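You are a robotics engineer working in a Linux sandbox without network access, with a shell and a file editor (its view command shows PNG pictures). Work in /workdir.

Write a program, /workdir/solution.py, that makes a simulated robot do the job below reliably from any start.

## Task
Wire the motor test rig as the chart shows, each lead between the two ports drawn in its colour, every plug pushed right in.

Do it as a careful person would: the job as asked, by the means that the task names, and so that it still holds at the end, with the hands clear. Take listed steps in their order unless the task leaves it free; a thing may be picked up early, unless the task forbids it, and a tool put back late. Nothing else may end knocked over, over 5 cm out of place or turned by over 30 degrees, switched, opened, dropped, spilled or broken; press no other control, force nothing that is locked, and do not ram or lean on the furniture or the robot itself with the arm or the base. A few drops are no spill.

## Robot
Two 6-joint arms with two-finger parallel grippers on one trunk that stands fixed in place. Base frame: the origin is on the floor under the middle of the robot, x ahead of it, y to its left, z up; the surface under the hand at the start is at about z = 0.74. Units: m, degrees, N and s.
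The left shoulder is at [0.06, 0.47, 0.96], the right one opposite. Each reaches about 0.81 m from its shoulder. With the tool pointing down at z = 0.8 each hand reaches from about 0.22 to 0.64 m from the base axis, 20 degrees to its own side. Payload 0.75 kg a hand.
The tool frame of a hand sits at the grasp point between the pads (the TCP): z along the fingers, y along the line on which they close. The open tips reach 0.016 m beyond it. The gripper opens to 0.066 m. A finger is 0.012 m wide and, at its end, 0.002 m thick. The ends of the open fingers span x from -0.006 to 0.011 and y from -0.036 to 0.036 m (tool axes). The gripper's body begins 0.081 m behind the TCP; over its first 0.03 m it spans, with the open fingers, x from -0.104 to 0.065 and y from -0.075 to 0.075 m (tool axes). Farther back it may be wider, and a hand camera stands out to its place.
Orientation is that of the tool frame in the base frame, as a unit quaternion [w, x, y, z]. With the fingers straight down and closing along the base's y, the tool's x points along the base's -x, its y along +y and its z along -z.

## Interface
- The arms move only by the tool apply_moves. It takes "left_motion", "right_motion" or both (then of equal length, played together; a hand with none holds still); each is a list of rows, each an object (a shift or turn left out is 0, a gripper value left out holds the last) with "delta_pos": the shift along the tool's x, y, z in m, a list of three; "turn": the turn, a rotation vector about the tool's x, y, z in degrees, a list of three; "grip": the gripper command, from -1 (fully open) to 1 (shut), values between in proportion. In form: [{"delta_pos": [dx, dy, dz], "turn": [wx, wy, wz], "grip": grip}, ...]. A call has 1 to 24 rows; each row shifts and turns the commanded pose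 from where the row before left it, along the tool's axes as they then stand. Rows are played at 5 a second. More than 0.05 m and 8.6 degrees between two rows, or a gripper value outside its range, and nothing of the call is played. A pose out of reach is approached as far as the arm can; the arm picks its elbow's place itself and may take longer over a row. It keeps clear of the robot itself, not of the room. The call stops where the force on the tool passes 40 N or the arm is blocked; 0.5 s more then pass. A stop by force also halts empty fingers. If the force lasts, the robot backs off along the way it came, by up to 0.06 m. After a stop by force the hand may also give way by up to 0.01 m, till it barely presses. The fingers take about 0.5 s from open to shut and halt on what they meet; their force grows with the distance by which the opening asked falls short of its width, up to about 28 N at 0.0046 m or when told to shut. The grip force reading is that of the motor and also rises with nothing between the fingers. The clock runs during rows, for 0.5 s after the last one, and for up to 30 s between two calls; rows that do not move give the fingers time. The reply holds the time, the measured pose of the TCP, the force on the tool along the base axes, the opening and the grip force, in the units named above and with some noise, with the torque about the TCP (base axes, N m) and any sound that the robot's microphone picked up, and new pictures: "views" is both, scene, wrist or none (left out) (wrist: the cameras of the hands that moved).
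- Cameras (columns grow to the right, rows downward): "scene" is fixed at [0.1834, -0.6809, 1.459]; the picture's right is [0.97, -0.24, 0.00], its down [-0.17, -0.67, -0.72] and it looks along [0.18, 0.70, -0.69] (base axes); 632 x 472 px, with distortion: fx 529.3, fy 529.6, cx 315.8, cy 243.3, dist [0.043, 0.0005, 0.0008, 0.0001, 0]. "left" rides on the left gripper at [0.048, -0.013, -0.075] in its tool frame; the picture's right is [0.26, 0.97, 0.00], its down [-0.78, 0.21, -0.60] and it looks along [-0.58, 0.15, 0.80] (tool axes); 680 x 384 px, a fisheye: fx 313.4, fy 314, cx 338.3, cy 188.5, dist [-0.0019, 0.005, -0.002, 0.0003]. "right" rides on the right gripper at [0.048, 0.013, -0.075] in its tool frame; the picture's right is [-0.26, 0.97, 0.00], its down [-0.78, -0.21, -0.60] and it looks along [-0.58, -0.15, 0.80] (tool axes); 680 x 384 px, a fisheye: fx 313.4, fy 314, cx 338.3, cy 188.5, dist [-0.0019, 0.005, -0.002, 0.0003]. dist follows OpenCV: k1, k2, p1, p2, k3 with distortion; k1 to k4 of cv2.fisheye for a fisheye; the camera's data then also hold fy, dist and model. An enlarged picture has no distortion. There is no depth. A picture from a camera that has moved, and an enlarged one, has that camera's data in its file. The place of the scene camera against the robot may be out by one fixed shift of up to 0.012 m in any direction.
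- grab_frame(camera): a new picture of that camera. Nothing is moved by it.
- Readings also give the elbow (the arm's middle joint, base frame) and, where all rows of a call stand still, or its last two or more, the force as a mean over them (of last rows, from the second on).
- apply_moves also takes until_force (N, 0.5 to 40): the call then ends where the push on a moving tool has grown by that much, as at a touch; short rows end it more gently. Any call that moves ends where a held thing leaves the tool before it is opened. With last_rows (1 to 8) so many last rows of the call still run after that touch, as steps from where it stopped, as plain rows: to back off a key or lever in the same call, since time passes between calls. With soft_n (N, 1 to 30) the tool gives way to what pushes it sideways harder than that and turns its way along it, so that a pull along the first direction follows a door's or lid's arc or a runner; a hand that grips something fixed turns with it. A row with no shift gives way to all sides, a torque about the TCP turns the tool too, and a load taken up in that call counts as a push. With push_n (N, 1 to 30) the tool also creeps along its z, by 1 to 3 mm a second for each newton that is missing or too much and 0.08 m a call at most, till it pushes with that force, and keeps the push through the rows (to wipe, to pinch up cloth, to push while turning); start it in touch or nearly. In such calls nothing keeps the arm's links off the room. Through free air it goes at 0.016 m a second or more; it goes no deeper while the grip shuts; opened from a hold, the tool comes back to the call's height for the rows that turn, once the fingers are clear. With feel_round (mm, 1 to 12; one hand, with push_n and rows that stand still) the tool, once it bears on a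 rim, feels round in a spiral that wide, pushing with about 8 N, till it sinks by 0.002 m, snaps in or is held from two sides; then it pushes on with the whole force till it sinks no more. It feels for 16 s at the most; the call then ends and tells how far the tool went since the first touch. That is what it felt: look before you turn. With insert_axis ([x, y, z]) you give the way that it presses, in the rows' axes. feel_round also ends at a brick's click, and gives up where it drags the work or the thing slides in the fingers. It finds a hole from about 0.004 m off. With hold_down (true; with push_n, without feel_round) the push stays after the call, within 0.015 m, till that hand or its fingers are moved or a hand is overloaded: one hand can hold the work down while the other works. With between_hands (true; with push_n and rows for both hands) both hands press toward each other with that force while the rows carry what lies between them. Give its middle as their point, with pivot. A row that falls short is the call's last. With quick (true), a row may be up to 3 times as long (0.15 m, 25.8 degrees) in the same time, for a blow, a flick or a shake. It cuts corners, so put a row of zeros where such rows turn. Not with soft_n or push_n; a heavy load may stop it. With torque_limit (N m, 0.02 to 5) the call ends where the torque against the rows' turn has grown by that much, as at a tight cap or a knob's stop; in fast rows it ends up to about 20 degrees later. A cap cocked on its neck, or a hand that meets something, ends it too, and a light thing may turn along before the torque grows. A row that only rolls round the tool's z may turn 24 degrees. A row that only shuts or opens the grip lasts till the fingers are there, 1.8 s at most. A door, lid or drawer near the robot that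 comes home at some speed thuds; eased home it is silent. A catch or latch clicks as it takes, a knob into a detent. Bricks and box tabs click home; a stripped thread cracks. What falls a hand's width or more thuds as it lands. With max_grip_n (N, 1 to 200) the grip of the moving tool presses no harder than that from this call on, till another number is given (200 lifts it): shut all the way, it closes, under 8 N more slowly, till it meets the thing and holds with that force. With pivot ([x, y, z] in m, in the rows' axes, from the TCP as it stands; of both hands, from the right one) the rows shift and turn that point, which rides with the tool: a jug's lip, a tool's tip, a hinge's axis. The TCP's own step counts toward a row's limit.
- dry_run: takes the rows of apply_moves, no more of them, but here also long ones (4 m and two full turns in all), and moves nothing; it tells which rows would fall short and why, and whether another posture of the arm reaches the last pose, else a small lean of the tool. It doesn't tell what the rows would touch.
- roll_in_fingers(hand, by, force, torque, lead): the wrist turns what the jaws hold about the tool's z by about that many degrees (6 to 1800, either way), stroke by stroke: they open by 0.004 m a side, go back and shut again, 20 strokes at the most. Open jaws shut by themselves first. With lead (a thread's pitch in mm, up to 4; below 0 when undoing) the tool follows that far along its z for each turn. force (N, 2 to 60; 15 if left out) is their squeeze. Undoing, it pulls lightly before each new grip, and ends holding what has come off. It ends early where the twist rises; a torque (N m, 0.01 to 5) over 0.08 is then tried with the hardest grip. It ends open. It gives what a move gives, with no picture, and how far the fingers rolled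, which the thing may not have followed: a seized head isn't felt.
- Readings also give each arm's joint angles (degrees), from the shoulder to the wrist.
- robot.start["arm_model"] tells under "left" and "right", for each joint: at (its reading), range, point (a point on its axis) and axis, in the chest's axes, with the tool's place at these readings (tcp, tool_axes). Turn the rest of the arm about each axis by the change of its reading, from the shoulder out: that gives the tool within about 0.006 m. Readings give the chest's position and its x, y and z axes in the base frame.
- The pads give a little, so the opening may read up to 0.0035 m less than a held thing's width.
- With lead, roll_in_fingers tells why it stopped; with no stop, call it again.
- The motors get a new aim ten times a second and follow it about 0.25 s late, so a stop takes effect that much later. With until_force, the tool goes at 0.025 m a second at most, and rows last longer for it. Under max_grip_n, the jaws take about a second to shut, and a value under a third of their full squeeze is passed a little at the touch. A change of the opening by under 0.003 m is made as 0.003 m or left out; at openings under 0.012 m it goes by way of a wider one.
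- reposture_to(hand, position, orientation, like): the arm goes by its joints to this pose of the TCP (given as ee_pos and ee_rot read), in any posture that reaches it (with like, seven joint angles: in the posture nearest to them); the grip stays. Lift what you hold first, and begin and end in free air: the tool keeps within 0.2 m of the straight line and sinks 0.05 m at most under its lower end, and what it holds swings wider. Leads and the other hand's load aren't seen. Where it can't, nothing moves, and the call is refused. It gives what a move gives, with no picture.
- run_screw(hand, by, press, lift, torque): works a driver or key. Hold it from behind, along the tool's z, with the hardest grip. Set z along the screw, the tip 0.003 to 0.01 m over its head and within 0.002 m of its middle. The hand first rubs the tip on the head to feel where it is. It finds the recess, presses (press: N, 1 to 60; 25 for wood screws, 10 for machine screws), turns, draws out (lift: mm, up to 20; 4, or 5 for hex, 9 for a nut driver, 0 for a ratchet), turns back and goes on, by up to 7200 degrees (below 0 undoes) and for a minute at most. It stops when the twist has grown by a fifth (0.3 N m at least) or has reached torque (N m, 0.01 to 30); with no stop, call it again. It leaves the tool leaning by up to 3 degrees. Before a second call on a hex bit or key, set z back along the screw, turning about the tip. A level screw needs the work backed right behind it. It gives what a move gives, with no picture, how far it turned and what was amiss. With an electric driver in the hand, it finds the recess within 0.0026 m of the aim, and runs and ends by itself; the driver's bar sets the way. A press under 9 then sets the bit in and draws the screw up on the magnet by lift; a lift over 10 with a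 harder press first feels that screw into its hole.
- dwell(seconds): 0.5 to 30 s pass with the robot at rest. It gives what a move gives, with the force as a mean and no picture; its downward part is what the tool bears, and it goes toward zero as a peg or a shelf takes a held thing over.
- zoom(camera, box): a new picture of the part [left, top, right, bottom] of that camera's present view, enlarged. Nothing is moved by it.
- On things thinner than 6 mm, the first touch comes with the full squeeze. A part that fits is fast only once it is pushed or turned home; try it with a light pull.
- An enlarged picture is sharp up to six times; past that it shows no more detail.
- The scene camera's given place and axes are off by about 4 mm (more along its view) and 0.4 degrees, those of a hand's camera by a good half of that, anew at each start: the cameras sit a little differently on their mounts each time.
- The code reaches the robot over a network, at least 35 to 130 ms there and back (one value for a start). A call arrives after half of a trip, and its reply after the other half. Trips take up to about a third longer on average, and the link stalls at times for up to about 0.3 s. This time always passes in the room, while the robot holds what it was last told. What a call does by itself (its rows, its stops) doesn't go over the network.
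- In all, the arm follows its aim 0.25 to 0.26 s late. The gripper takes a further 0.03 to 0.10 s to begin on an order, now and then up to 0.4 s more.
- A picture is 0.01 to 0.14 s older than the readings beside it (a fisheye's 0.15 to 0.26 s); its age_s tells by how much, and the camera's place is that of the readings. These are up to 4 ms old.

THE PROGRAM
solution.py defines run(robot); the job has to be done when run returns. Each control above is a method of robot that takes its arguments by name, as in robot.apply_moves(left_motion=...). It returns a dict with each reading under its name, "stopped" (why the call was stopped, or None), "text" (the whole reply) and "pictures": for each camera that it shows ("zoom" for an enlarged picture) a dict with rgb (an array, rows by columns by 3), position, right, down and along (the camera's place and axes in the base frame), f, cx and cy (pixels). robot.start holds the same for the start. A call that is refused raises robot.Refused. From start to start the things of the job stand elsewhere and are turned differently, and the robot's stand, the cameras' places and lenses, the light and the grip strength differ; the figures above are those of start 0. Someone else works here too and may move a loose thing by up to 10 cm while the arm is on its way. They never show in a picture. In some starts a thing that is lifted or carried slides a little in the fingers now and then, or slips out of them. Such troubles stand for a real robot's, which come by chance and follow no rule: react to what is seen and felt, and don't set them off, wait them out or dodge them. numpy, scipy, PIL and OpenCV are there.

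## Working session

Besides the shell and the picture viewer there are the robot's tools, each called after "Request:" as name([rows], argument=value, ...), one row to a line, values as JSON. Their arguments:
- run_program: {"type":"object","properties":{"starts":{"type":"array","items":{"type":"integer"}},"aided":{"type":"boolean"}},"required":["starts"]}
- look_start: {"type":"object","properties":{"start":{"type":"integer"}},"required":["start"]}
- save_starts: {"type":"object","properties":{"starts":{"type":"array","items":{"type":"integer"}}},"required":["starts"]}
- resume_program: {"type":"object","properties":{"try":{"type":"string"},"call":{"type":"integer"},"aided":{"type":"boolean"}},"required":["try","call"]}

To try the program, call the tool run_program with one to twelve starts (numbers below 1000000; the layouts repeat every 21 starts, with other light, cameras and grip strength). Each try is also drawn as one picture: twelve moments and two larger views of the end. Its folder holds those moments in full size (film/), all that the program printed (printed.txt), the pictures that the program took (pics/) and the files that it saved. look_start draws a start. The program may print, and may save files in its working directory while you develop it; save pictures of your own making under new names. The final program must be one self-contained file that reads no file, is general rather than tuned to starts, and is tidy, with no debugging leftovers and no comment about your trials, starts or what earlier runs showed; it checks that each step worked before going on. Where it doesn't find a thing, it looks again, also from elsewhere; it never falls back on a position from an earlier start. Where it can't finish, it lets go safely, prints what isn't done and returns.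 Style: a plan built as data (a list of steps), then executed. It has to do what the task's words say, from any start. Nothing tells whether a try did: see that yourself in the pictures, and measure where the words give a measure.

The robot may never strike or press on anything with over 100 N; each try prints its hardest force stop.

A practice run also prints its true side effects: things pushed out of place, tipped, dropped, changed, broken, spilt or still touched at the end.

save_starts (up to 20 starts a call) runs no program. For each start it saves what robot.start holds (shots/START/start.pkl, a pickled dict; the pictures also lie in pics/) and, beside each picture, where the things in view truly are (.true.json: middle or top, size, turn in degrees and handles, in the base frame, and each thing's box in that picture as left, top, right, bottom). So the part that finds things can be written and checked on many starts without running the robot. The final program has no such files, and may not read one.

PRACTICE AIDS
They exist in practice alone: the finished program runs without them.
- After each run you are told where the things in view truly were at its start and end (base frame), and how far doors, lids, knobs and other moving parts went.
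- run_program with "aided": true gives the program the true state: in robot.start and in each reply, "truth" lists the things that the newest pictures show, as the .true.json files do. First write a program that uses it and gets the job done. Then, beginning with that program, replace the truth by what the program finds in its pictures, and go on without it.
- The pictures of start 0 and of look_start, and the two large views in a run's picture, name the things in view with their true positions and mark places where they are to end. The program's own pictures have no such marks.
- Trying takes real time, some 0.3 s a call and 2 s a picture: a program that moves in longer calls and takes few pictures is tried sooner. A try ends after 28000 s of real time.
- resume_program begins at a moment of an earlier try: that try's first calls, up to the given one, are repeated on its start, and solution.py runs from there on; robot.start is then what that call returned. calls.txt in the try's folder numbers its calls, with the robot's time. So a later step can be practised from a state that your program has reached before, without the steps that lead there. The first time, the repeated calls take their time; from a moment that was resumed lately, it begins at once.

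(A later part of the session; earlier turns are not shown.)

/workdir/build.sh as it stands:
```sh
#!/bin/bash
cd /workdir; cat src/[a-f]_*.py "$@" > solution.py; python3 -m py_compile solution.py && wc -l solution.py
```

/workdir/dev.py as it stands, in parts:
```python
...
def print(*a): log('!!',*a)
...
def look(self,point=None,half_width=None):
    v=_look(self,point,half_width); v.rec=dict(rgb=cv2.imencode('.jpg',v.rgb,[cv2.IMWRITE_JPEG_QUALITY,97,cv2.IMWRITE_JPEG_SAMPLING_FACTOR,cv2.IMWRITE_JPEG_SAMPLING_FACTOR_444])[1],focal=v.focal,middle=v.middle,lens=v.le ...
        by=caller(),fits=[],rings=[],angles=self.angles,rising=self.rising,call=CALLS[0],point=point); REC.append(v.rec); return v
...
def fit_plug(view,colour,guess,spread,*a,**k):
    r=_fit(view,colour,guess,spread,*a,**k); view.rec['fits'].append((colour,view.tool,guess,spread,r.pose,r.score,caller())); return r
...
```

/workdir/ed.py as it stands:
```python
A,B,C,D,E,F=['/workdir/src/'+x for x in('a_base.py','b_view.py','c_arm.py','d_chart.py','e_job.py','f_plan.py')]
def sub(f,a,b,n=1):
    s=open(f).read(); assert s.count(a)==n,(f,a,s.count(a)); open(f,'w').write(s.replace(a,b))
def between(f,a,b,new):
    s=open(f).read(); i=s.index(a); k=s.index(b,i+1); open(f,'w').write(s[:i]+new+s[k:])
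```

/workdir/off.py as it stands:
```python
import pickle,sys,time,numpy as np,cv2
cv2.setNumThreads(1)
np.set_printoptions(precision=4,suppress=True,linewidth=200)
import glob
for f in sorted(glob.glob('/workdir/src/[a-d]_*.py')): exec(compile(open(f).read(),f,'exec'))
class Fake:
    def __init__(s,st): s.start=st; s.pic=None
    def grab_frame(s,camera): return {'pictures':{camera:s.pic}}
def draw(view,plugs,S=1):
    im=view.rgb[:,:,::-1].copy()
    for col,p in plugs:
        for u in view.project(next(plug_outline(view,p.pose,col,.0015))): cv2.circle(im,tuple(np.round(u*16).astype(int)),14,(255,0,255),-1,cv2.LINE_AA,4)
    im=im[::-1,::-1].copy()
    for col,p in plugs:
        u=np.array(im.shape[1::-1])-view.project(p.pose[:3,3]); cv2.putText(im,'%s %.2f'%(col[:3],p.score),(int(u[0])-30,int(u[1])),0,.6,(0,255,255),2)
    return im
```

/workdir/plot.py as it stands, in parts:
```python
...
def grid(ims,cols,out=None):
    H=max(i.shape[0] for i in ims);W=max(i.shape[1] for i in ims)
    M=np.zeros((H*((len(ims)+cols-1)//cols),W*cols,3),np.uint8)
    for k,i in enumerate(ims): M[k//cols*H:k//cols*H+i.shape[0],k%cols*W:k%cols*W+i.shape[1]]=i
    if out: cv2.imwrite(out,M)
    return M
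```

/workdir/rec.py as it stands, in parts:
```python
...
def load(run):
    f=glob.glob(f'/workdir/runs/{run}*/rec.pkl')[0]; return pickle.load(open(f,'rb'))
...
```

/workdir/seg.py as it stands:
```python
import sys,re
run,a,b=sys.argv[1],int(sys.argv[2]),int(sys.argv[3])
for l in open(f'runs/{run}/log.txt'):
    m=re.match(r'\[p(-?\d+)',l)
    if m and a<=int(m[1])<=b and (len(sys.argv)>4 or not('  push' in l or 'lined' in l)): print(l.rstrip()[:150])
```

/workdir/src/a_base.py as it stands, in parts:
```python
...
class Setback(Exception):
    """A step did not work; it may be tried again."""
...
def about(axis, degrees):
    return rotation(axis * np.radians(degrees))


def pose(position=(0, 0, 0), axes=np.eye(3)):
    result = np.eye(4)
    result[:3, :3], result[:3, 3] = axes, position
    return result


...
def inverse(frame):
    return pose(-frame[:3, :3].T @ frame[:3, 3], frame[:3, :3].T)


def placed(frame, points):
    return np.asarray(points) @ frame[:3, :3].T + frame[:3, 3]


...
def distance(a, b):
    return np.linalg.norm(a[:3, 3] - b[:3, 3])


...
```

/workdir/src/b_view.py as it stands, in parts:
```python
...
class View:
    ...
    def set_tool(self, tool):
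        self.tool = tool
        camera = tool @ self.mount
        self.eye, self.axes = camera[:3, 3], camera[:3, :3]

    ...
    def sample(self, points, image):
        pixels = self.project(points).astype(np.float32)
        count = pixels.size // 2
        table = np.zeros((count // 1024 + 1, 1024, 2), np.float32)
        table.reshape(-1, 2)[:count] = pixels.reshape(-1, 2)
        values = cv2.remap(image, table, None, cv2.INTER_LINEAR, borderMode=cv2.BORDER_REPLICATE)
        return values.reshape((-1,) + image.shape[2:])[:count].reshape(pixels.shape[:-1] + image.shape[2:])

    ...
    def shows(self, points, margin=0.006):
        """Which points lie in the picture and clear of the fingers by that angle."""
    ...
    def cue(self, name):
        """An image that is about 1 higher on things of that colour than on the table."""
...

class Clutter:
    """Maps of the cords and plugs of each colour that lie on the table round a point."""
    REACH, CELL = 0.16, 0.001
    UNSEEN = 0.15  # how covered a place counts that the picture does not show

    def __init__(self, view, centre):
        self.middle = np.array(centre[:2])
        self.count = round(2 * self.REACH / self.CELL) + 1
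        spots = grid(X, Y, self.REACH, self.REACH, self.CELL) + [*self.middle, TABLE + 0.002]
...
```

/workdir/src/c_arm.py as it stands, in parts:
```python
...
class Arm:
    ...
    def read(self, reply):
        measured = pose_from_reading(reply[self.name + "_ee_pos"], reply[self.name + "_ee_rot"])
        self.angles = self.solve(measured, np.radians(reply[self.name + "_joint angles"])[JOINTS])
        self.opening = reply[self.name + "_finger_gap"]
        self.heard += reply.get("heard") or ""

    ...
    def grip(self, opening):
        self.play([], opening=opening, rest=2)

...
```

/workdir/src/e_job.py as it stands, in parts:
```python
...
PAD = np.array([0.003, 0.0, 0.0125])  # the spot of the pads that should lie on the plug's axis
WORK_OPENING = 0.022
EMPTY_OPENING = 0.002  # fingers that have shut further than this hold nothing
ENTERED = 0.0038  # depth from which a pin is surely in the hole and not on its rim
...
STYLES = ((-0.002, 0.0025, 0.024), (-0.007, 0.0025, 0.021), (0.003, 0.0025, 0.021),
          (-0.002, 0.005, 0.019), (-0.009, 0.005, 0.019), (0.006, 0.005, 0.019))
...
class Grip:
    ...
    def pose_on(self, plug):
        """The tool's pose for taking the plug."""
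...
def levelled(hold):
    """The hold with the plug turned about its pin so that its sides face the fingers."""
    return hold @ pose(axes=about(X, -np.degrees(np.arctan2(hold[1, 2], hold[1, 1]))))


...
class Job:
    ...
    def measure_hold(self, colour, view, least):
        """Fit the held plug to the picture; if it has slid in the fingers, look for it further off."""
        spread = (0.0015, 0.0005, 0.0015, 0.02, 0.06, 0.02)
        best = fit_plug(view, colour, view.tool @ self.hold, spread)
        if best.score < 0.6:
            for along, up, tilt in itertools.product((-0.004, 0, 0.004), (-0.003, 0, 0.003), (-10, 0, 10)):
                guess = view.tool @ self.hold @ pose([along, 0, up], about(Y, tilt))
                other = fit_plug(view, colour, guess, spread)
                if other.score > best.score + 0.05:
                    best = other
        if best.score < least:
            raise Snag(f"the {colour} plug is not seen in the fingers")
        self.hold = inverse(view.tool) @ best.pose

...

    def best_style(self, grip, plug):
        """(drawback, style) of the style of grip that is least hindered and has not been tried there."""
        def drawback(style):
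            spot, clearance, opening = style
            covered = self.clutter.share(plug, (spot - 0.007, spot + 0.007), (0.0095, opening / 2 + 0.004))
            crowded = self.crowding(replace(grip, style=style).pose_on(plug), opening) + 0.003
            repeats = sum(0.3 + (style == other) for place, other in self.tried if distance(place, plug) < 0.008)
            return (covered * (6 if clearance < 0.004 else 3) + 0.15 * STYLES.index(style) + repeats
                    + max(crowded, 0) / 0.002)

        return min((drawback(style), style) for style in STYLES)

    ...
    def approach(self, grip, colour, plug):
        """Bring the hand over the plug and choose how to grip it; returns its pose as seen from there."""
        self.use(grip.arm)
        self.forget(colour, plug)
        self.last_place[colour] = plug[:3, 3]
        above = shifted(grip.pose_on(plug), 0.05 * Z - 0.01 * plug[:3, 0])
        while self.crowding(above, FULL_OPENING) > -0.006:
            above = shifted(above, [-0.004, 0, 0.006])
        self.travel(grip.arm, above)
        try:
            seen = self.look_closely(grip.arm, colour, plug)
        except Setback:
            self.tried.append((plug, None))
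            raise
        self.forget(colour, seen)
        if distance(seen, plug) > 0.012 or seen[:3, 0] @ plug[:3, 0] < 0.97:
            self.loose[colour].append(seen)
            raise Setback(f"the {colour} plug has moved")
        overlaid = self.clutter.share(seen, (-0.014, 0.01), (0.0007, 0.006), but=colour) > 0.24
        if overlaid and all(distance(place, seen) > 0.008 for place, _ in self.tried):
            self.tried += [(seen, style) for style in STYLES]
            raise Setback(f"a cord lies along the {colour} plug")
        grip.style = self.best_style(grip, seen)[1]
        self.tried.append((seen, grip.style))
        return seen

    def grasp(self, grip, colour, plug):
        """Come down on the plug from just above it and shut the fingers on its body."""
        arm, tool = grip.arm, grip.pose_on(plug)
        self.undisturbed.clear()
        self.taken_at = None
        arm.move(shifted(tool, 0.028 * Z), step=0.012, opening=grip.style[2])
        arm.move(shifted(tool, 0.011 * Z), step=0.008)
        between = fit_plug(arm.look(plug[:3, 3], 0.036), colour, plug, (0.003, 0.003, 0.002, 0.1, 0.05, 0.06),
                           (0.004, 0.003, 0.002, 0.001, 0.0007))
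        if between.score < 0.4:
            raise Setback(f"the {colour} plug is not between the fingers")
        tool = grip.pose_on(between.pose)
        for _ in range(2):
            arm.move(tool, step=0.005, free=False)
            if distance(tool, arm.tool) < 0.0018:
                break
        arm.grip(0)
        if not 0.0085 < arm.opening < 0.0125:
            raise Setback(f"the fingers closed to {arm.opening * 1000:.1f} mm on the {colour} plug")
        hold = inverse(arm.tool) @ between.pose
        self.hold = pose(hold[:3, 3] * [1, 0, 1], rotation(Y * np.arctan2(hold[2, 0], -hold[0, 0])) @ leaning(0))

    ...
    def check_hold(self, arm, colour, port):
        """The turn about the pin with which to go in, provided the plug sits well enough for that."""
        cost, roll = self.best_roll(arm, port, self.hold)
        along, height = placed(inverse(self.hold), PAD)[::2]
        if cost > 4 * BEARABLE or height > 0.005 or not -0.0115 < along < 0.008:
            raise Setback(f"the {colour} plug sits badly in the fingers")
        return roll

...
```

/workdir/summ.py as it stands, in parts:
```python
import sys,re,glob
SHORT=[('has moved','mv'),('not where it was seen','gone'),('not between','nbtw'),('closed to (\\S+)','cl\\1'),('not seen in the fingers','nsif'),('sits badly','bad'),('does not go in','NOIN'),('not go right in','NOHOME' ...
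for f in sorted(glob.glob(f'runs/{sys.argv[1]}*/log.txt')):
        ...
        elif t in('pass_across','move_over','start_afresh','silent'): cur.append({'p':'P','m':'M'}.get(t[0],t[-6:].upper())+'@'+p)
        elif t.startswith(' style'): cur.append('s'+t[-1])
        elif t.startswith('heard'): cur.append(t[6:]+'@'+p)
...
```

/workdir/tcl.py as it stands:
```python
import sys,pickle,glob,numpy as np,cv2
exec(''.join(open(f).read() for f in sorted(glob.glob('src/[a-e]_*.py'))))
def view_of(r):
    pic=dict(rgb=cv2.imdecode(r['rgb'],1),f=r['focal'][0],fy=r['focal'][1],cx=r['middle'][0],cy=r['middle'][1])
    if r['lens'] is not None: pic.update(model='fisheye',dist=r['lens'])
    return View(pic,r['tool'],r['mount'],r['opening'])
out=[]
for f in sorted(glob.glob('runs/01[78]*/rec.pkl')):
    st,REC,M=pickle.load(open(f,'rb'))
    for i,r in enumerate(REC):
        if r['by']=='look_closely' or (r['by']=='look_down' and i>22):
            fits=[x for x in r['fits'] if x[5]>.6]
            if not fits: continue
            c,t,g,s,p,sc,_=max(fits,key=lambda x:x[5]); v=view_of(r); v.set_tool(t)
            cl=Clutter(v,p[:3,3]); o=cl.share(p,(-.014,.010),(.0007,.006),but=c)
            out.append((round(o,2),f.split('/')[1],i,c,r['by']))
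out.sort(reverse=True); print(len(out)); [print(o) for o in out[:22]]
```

View /workdir/v/b.png

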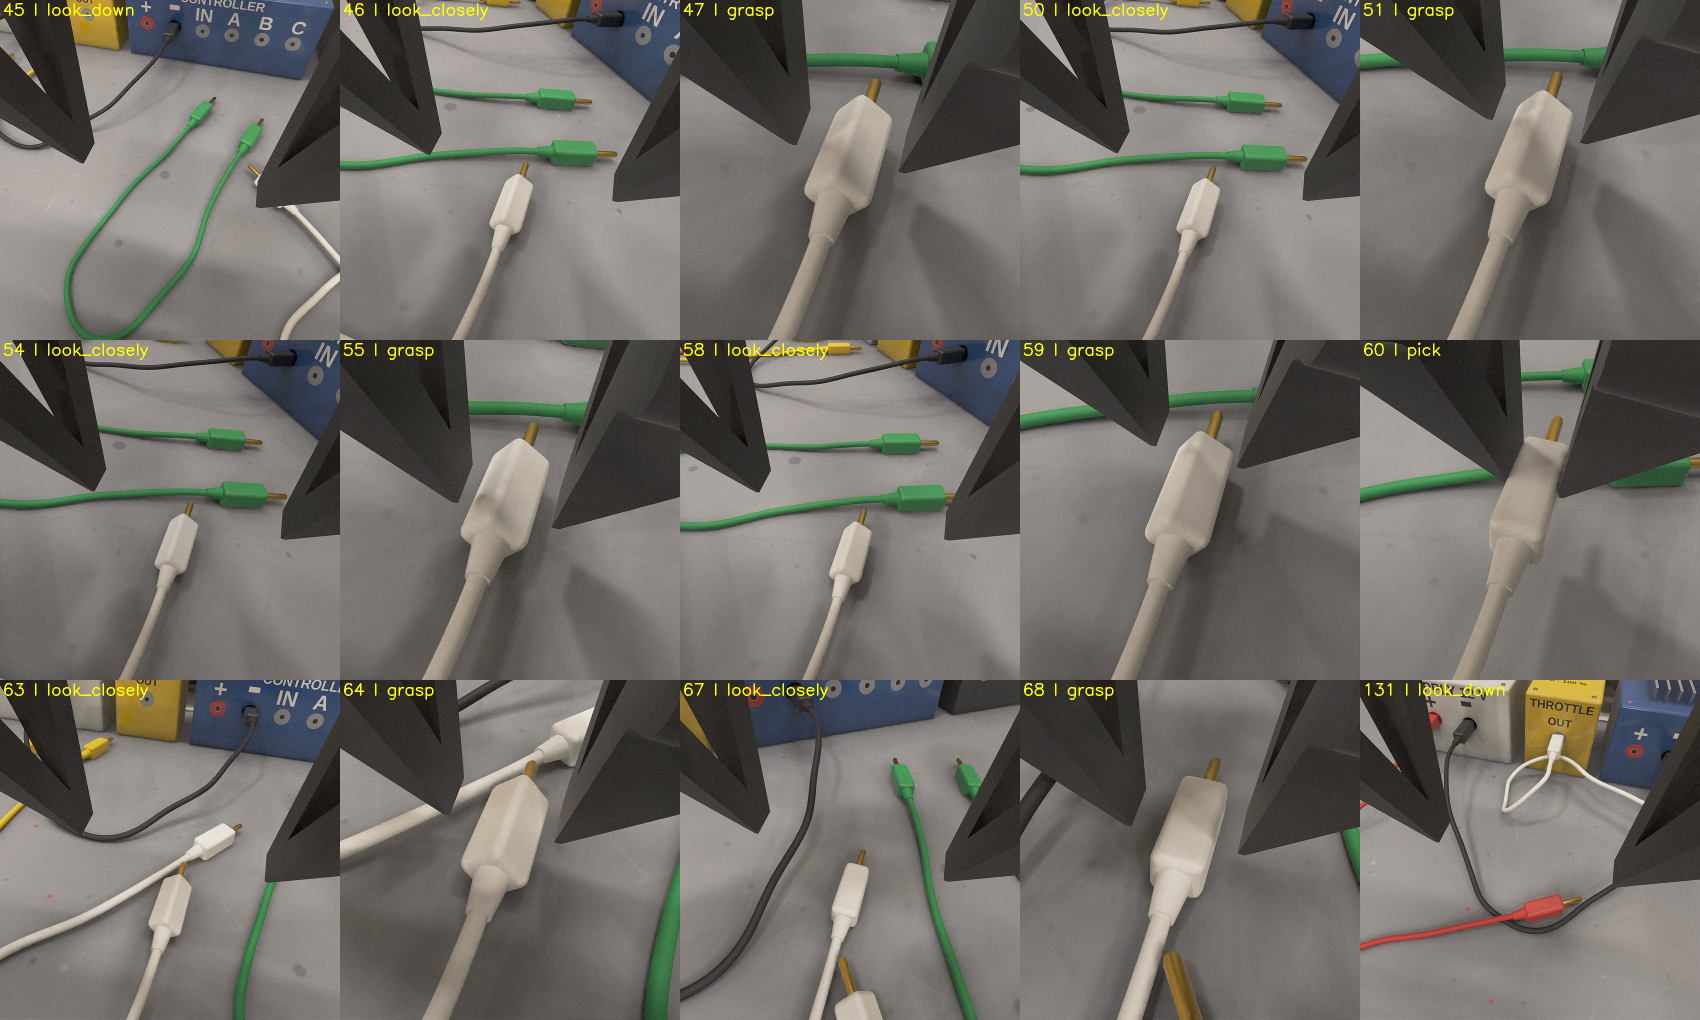

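View /workdir/v/a.png

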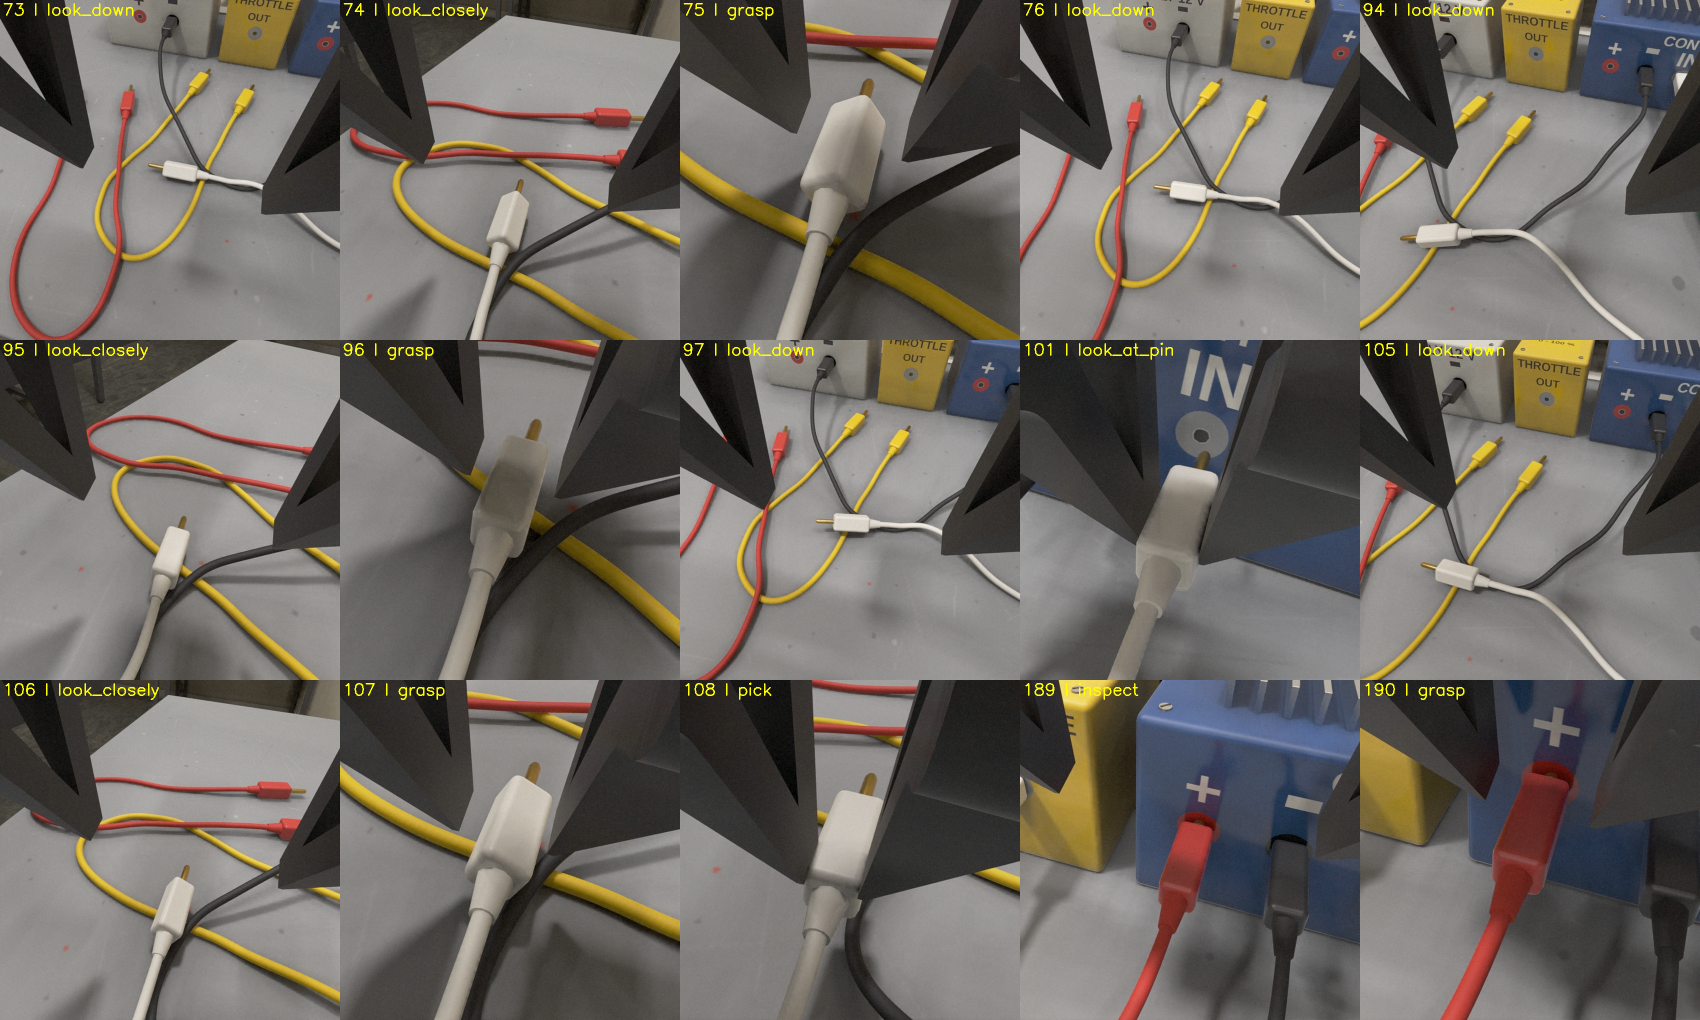

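```bash
cd /workdir && python3 seg.py 019_start46 134 150 v | cut -c1-190; python3 seg.py 019_start51 88 100; python3 rec.py 019_start46 5 0.5 136:147 n && cp v/a.png v/b.png &&  python3 rec.py 019_start51 5 0.5 89:97,137,138 n
```

```text
[p135 c469]  lined tip [-6.7 -0.2  0.3] rot [-0.1 -0.1 -0. ] F [-8.  5.  1.]  [ 2.6  0.3 13.3] [-0.1 15.4  0.2] 0.84 [0]
[p135 c470]   push 3 tip [ 6.1  0.2 -1.4] rot [-0.1  0.1 -0.2] F [-12.   3.  -0.]
[p135 c471]   push 13 tip [14.2  0.2 -1.2] rot [-0.1  0.5  0.6] F [-6. -6. -5.]
[p135 c472]   push 16 tip [15.8  0.4 -0.9] rot [-0.2 -0.2  0.2] F [-3. -9. -8.]
[p135 c473]   push 16 tip [18.9  0.7  0.4] rot [-0.4 -0.6  0.5] F [-1. -8. -7.] snap
[p135 c474]   push 18 tip [19.   0.5  0.6] rot [-0.4 -0.5  0.4] F [ -0.  -8. -11.]
[p135 c475]   push 0 tip [18.9  0.9  0.8] rot [-0.5 -0.5  0.4] F [ 1. -2. -1.]
[p136 c478]  inspect [1.5 0.5 0.1] 0.55 port 0 [0]
[p137 c480] found [427.5 143.3 744.8] -98;
[p137 c480] pick left 25 0 -0.3 [427.5 143.3 744.8] -98
[p138 c482]  style 1
[p140 c490]  hold [-3.   0.  20.4] [ 0.  25.5  0.2] 0.0112 0.56
[p140 c490] plug_in 3
[p140 c491] !! red lead: the left arm was stopped: stopped in row 19 (left hand): the force on the tool passed its limit at 40 N (the readings are fro
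[p141 c499] found [460.   99.2 744.5] -70;
[p141 c499] start_afresh
[p143 c503]  inspect [ 0.   0.1 -0.2] 0.53 port 0 [0]
[p144 c509]   push 7 tip [13.   0.3  0.9] rot [-0.1  0.1  0.3] F [13. -4.  1.]
[p144 c510]   push 0 tip [12.9  0.2  0.9] rot [-0.2  0.1  0.1] F [10. -5.  0.]
[p144 c511] heard pop
[p144 c511] hoist left [370.1 111.9 746. ] -65 1.0 0
[p144 c514] plug_in 0
[p146 c519]  lined tip [-5.3 -0.3 -0.3] rot [-0.5 -1.4 -0.3] F [-6.  3.  1.]  [-0.4  0.  18.3] [-0.3 17.9  0.2] 0.82 [0]
[p146 c520]   push 3 tip [ 5.8  0.4 -1.6] rot [-0.   0.1 -0.1] F [-12.   4.  -0.]
[p146 c521]   push 13 tip [13.   0.   0.7] rot [-0.2  0.5  0.3] F [-5. -6. -8.]
[p146 c522]   push 16 tip [14.1  0.3  0.9] rot [-0.5  0.2  0.5] F [-7. -6. -6.]
[p146 c523]   push 16 tip [14.9  0.7  1.9] rot [-0.6 -0.2  0.4] F [-6. -6. -8.]
[p146 c524]   push 19 tip [16.6  0.7  3.6] rot [-0.6 -0.4  0.5] F [ -3. -10. -10.]
[p146 c525] !! red lead: the left arm was stopped: stopped in row 4 (left hand): the held thing left the tool; the commanded pose is now the measured 
[p147 c532]  inspect [-4.5  0.2 -0.7] 0.71 port 0 [0]
[p148 c539]   push 13 tip [13.   0.1  0.1] rot [-0.2  0.4  0.7] F [-4. -6. -5.]
[p148 c540]   push 16 tip [15.4  0.1  0.2] rot [-0.4 -0.1  0.6] F [  1. -10. -11.]
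[p148 c541]   push 16 tip [16.2  0.2  1.7] rot [-0.5 -0.5  0.5] F [  3.  -9. -10.] snap
[p148 c542]   push 18 tip [16.8  0.2  2.2] rot [-0.8 -0.8  0.3] F [  3. -11. -10.]
[p148 c543]   push 0 tip [16.9  0.6  2.6] rot [-1.2 -1.1  0.2] F [ 7. -5. -5.]
[p149 c546]  inspect [-0.3  0.2 -0.3] 0.55 port 0 [0]
[p150 c548] found [445.6 139.2 744.2] -82;
[p150 c548] pick left 25 0 -0.3 [445.6 139.2 744.2] -82
[p88 c279]  inspect [ 0.3 -0.  -0.4] 0.72 port 6 [7]
[p90 c284] found [414.6  71.1 745.9] 21;
[p90 c284] pick right 30 0 0.7 [414.6  71.1 745.9] 21
[p93 c294]  hold [11.   0.3 18.3] [-1.5 32.  -2.3] 0.0111 0.69
[p93 c294] plug_in 9
[p93 c294] !! yellow lead: the yellow plug sits badly in the fingers
[p93 c294] lay_down [336.5 -12.5 746. ] 24
[p93 c295] heard pop
[p94 c300] found [416.4  40.1 745.3] 26;
[p94 c300] pick right 25 0 -0.3 [416.4  40.1 745.3] 26
[p97 c309]  hold [ 1.2 -0.2 14.5] [ 0.3 25.   0.5] 0.0108 0.67
[p97 c309] plug_in 9
[p100 c321]  inspect [ 0.2  0.2 -0.2] 0.71 port 9 [11]
[p100 c321] === wire red
```

View /workdir/v/b.png

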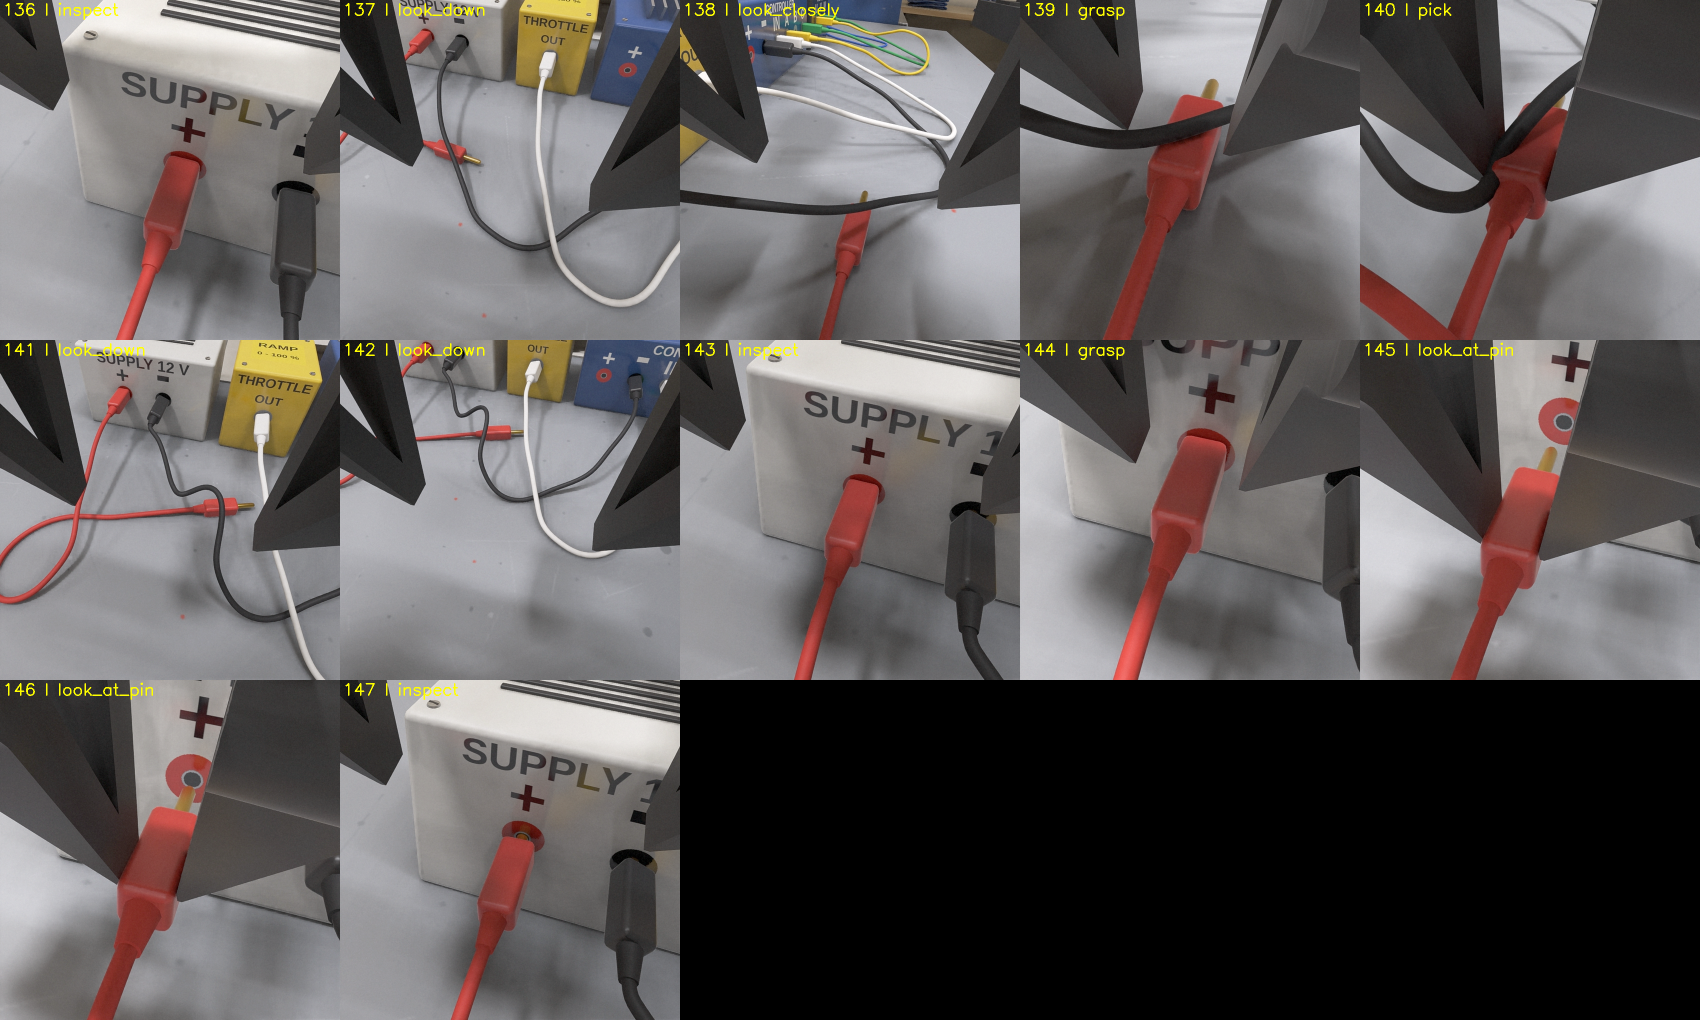

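View /workdir/v/a.png

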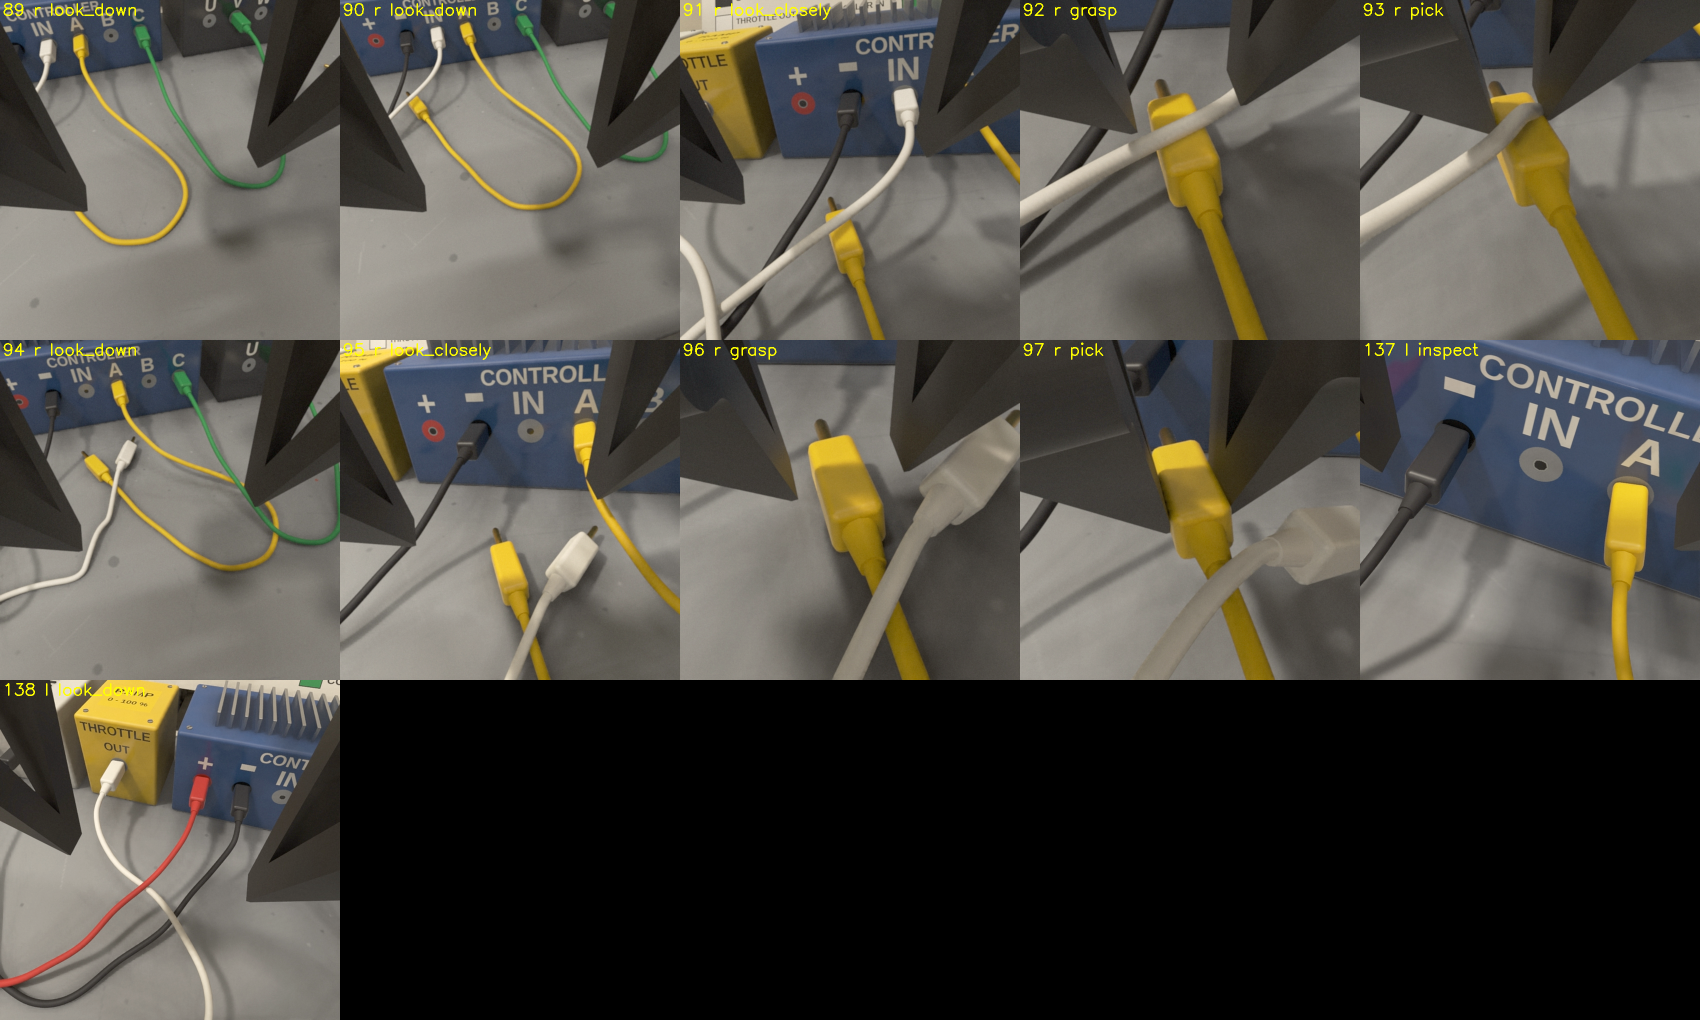

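```bash
cd /workdir && cat > e21.py <<'EOF'
from ed import *
sub(B,'''class Clutter:''','''def overlaid_share(view, colour, plug, spot=0.0, reach=0.012):
    """The share of a plug's top, within reach of a spot along it, that is hidden by the cord of another lead."""
    top = grid(X, Y, 0.012, 0.003, 0.001) + 0.005 * Z
    top = placed(plug, top[np.abs(top[:, 0] - spot) <= reach])
    top = top[view.shows(top, 0.01)]
    if colour in ("white", "black"):
        dark = view.sample(top, view.cue("black"))
        foreign = (view.sample(top, view.cue("plain")) < 0.2) | (dark > 1.6 if colour == "white" else dark < 0.3)
    else:
        foreign = view.sample(top, view.cue(colour)) < 0.3
    return foreign.sum() / max(len(top), 40)


class Clutter:''')
EOF
python3 e21.py; cat > tov.py <<'EOF'
exec(open('tcl.py').read().split('out=[]')[0])
from plot import grid as G
out=[]
for f in sorted(glob.glob('runs/01[5-9]*/rec.pkl')):
    st,REC,M=pickle.load(open(f,'rb'))
    for i,r in enumerate(REC):
        if r['by'] in('grasp','pick') and r['fits']:
            c,t,g,s,p,sc,_=max(r['fits'],key=lambda x:x[5]); v=view_of(r); v.set_tool(t)
            if sc<.4: continue
            o=overlaid_share(v,c,p)
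            out.append((round(o,2),f.split('/')[1],i,c,r['by'],round(sc,2),v.rgb))
out.sort(key=lambda o:-o[0]); print(len(out),[o[0] for o in out[:60]]); ims=[]
for o in out[:35]:
    im=cv2.resize(o[-1][:,:,::-1],(250,250),interpolation=cv2.INTER_AREA).copy(); cv2.putText(im,f'{o[0]} {o[1][1:3]}/{o[1][9:]} {o[2]} {o[3][:3]} {o[4]}',(2,14),0,.45,(0,255,255),1); ims.append(im)
G(ims,7,'v/a.png')
EOF
python3 tov.py | sed 's/np.float64//g'
```

```text
940 [(0.5), (0.4), (0.4), (0.36), (0.32), (0.32), (0.3), (0.29), (0.28), (0.26), (0.22), (0.18), (0.18), (0.16), (0.16), (0.15), (0.15), (0.14), (0.09), (0.09), (0.09), (0.08), (0.07), (0.06), (0.06), (0.04), (0.04), (0.03), (0.03), (0.03), (0.03), (0.03), (0.02), (0.02), (0.02), (0.02), (0.02), (0.02), (0.02), (0.02), (0.02), (0.02), (0.02), (0.01), (0.01), (0.01), (0.01), (0.01), (0.01), (0.01), (0.0), (0.0), (0.0), (0.0), (0.0), (0.0), (0.0), (0.0), (0.0), (0.0)]
```

View /workdir/v/a.png

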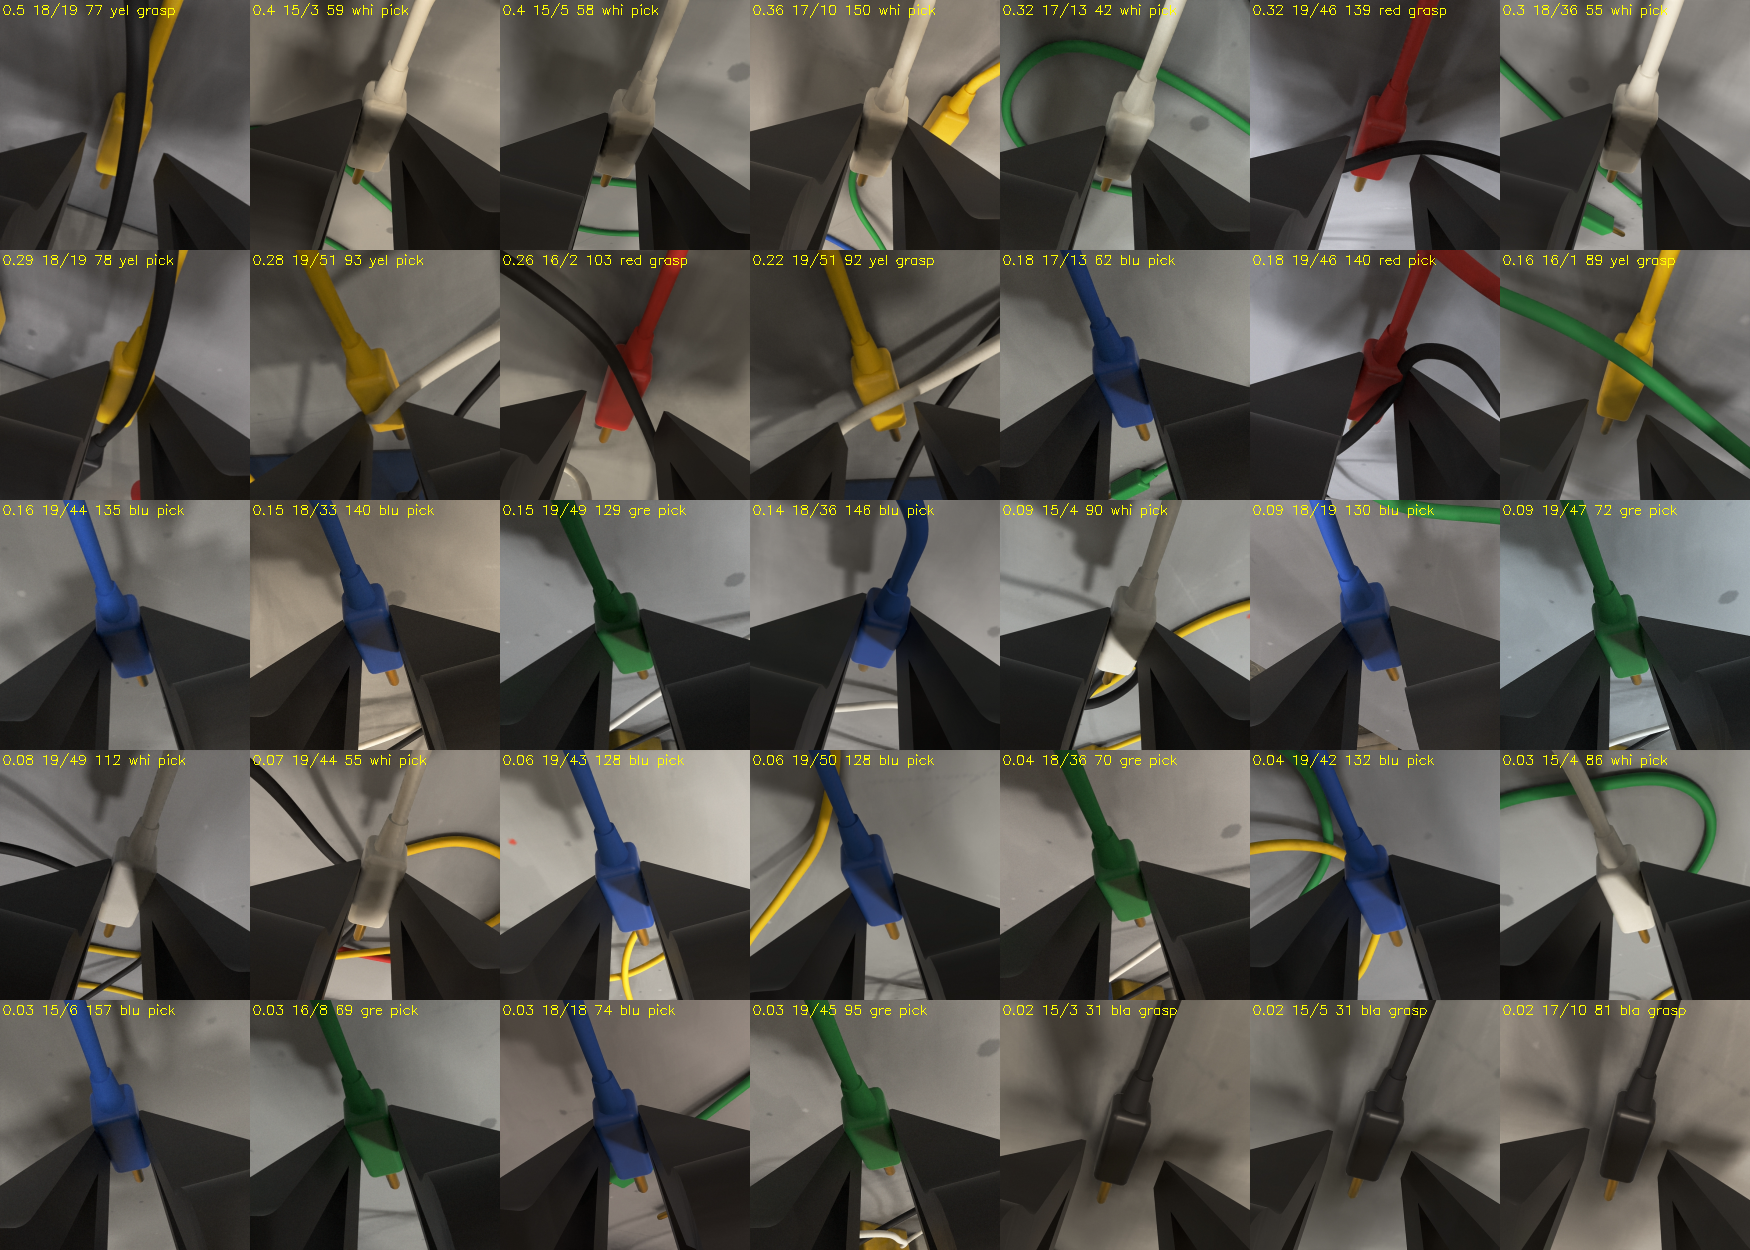

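```bash
cd /workdir && cat > e22.py <<'EOF'
from ed import *
between(B,'def overlaid_share(','    top = top[view','''def overlaid_share(view, colour, plug):
    """The share of a plug's top that is hidden by the cord of another lead."""
    top = placed(plug, grid(X, Y, 0.012, 0.003, 0.001) + 0.005 * Z)
''')
between(E,'        overlaid = self.clutter.share','        grip.style = self.best_style','')
between(E,'        between = fit_plug(','        tool = grip.pose_on(between.pose)','''        view, spread = arm.look(plug[:3, 3], 0.036), (0.003, 0.003, 0.002, 0.1, 0.05, 0.06)
        between = fit_plug(view, colour, plug, spread, (0.004, 0.003, 0.002, 0.001, 0.0007))
        if between.score < 0.4:
            raise Setback(f"the {colour} plug is not between the fingers")
        if overlaid_share(view, colour, between.pose) > 0.1 and len(self.tried_at(plug)) < len(STYLES):
            self.tried += [(plug, style) for style in STYLES]
            raise Setback(f"a cord lies over the {colour} plug")
''')
sub(E,'''            repeats = sum(0.3 + (style == other) for place, other in self.tried if distance(place, plug) < 0.008)
''','''            repeats = sum(0.3 + (style == other) for other in self.tried_at(plug))
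''')
sub(E,'''    def best_style(self''','''    def tried_at(self, plug):
        return [style for place, style in self.tried if distance(place, plug) < 0.008]

    def best_style(self''')
sub(E,'0.0085 < arm.opening < 0.0125','0.0085 < arm.opening < 0.0165')
sub(E,'''EMPTY_OPENING =''','''EDGEWISE_OPENING = 0.0132  # a plug that keeps the fingers further apart is held across its diagonal
EMPTY_OPENING =''')
between(E,'        spread = (0.0015, 0.0005','        if best.score < least','''        roll, spread = 0, (0.0015, 0.0005, 0.0015, 0.02, 0.06, 0.02)
        if view.opening > EDGEWISE_OPENING:
            roll, spread = 45, (0.0015, 0.001, 0.001, 0.12, 0.04, 0.04)

        def fitted(along, up, tilt):
            slid = pose([along, 0, up], about(Y, tilt) @ about(X, roll))
            return fit_plug(view, colour, view.tool @ levelled(self.hold) @ slid, spread)

        best = fitted(0, 0, 0)
        if best.score < 0.6:
            for slide in itertools.product((-0.004, 0, 0.004), (-0.003, 0, 0.003), (-10, 0, 10)):
                other = fitted(*slide)
                if other.score > best.score + 0.05:
                    best = other
''')
sub(E,'placed(inverse(self.hold), PAD)','placed(inverse(levelled(self.hold)), PAD)')
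EOF
python3 e22.py && sed -i "s/('lies along','ALONG')/('lies over','OVER')/" summ.py && python3 - <<'EOF'
s=open('/workdir/summ.py').read()
s=s.replace("        elif t.startswith(' style')","        elif t.startswith(' hold') and float(t.split()[-2])>.0125: cur.append('EDGE%s@%s'%(t.split()[-1],p))\n        elif t.startswith(' style')")
open('/workdir/summ.py','w').write(s)
EOF
./build.sh dev.py; ls runs/019_start45/film; python3 seg.py 019_start45 125 145;  python3 rec.py 019_start45 5 0.5 130:132,138:140,144,145,163:170 n
```

```text
1870 solution.py
00_0s.png
01_37s.png
02_80s.png
03_119s.png
04_171s.png
05_241s.png
06_371s.png
07_516s.png
08_673s.png
09_789s.png
10_925s.png
11_1037s.png
[p126 c421]  hold [ 1.2  0.3 13.4] [ 0.  19.9  0.2] 0.0109 0.84
[p126 c421] hoist left [399.9 230.7 746. ] -65 1.0 0
[p126 c424] plug_in 0
[p130 c439]  inspect [-0.5  0.4 -0.1] 0.58 port 0 [0]
[p131 c441] found [373.1 210.  744.6] -60;
[p131 c441] start_afresh
[p133 c445]  inspect [ 0.2  0.2 -0.7] 0.72 port 0 [0]
[p134 c455] heard pop
[p134 c455] hoist left [399.9 243.  746. ] -65 1.0 0
[p134 c458] plug_in 0
[p137 c471]  inspect [-0.1  0.4 -0.2] 0.64 port 0 [0]
[p138 c473] found [348.9 271.2 744.9] -59;
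[p138 c473] pick left 15 0 1.1 [348.9 271.2 744.9] -59
[p141 c483]  hold [-0.8  0.4 13.5] [ 0.3 17.1  1.5] 0.0109 0.66
[p141 c483] plug_in 3
```

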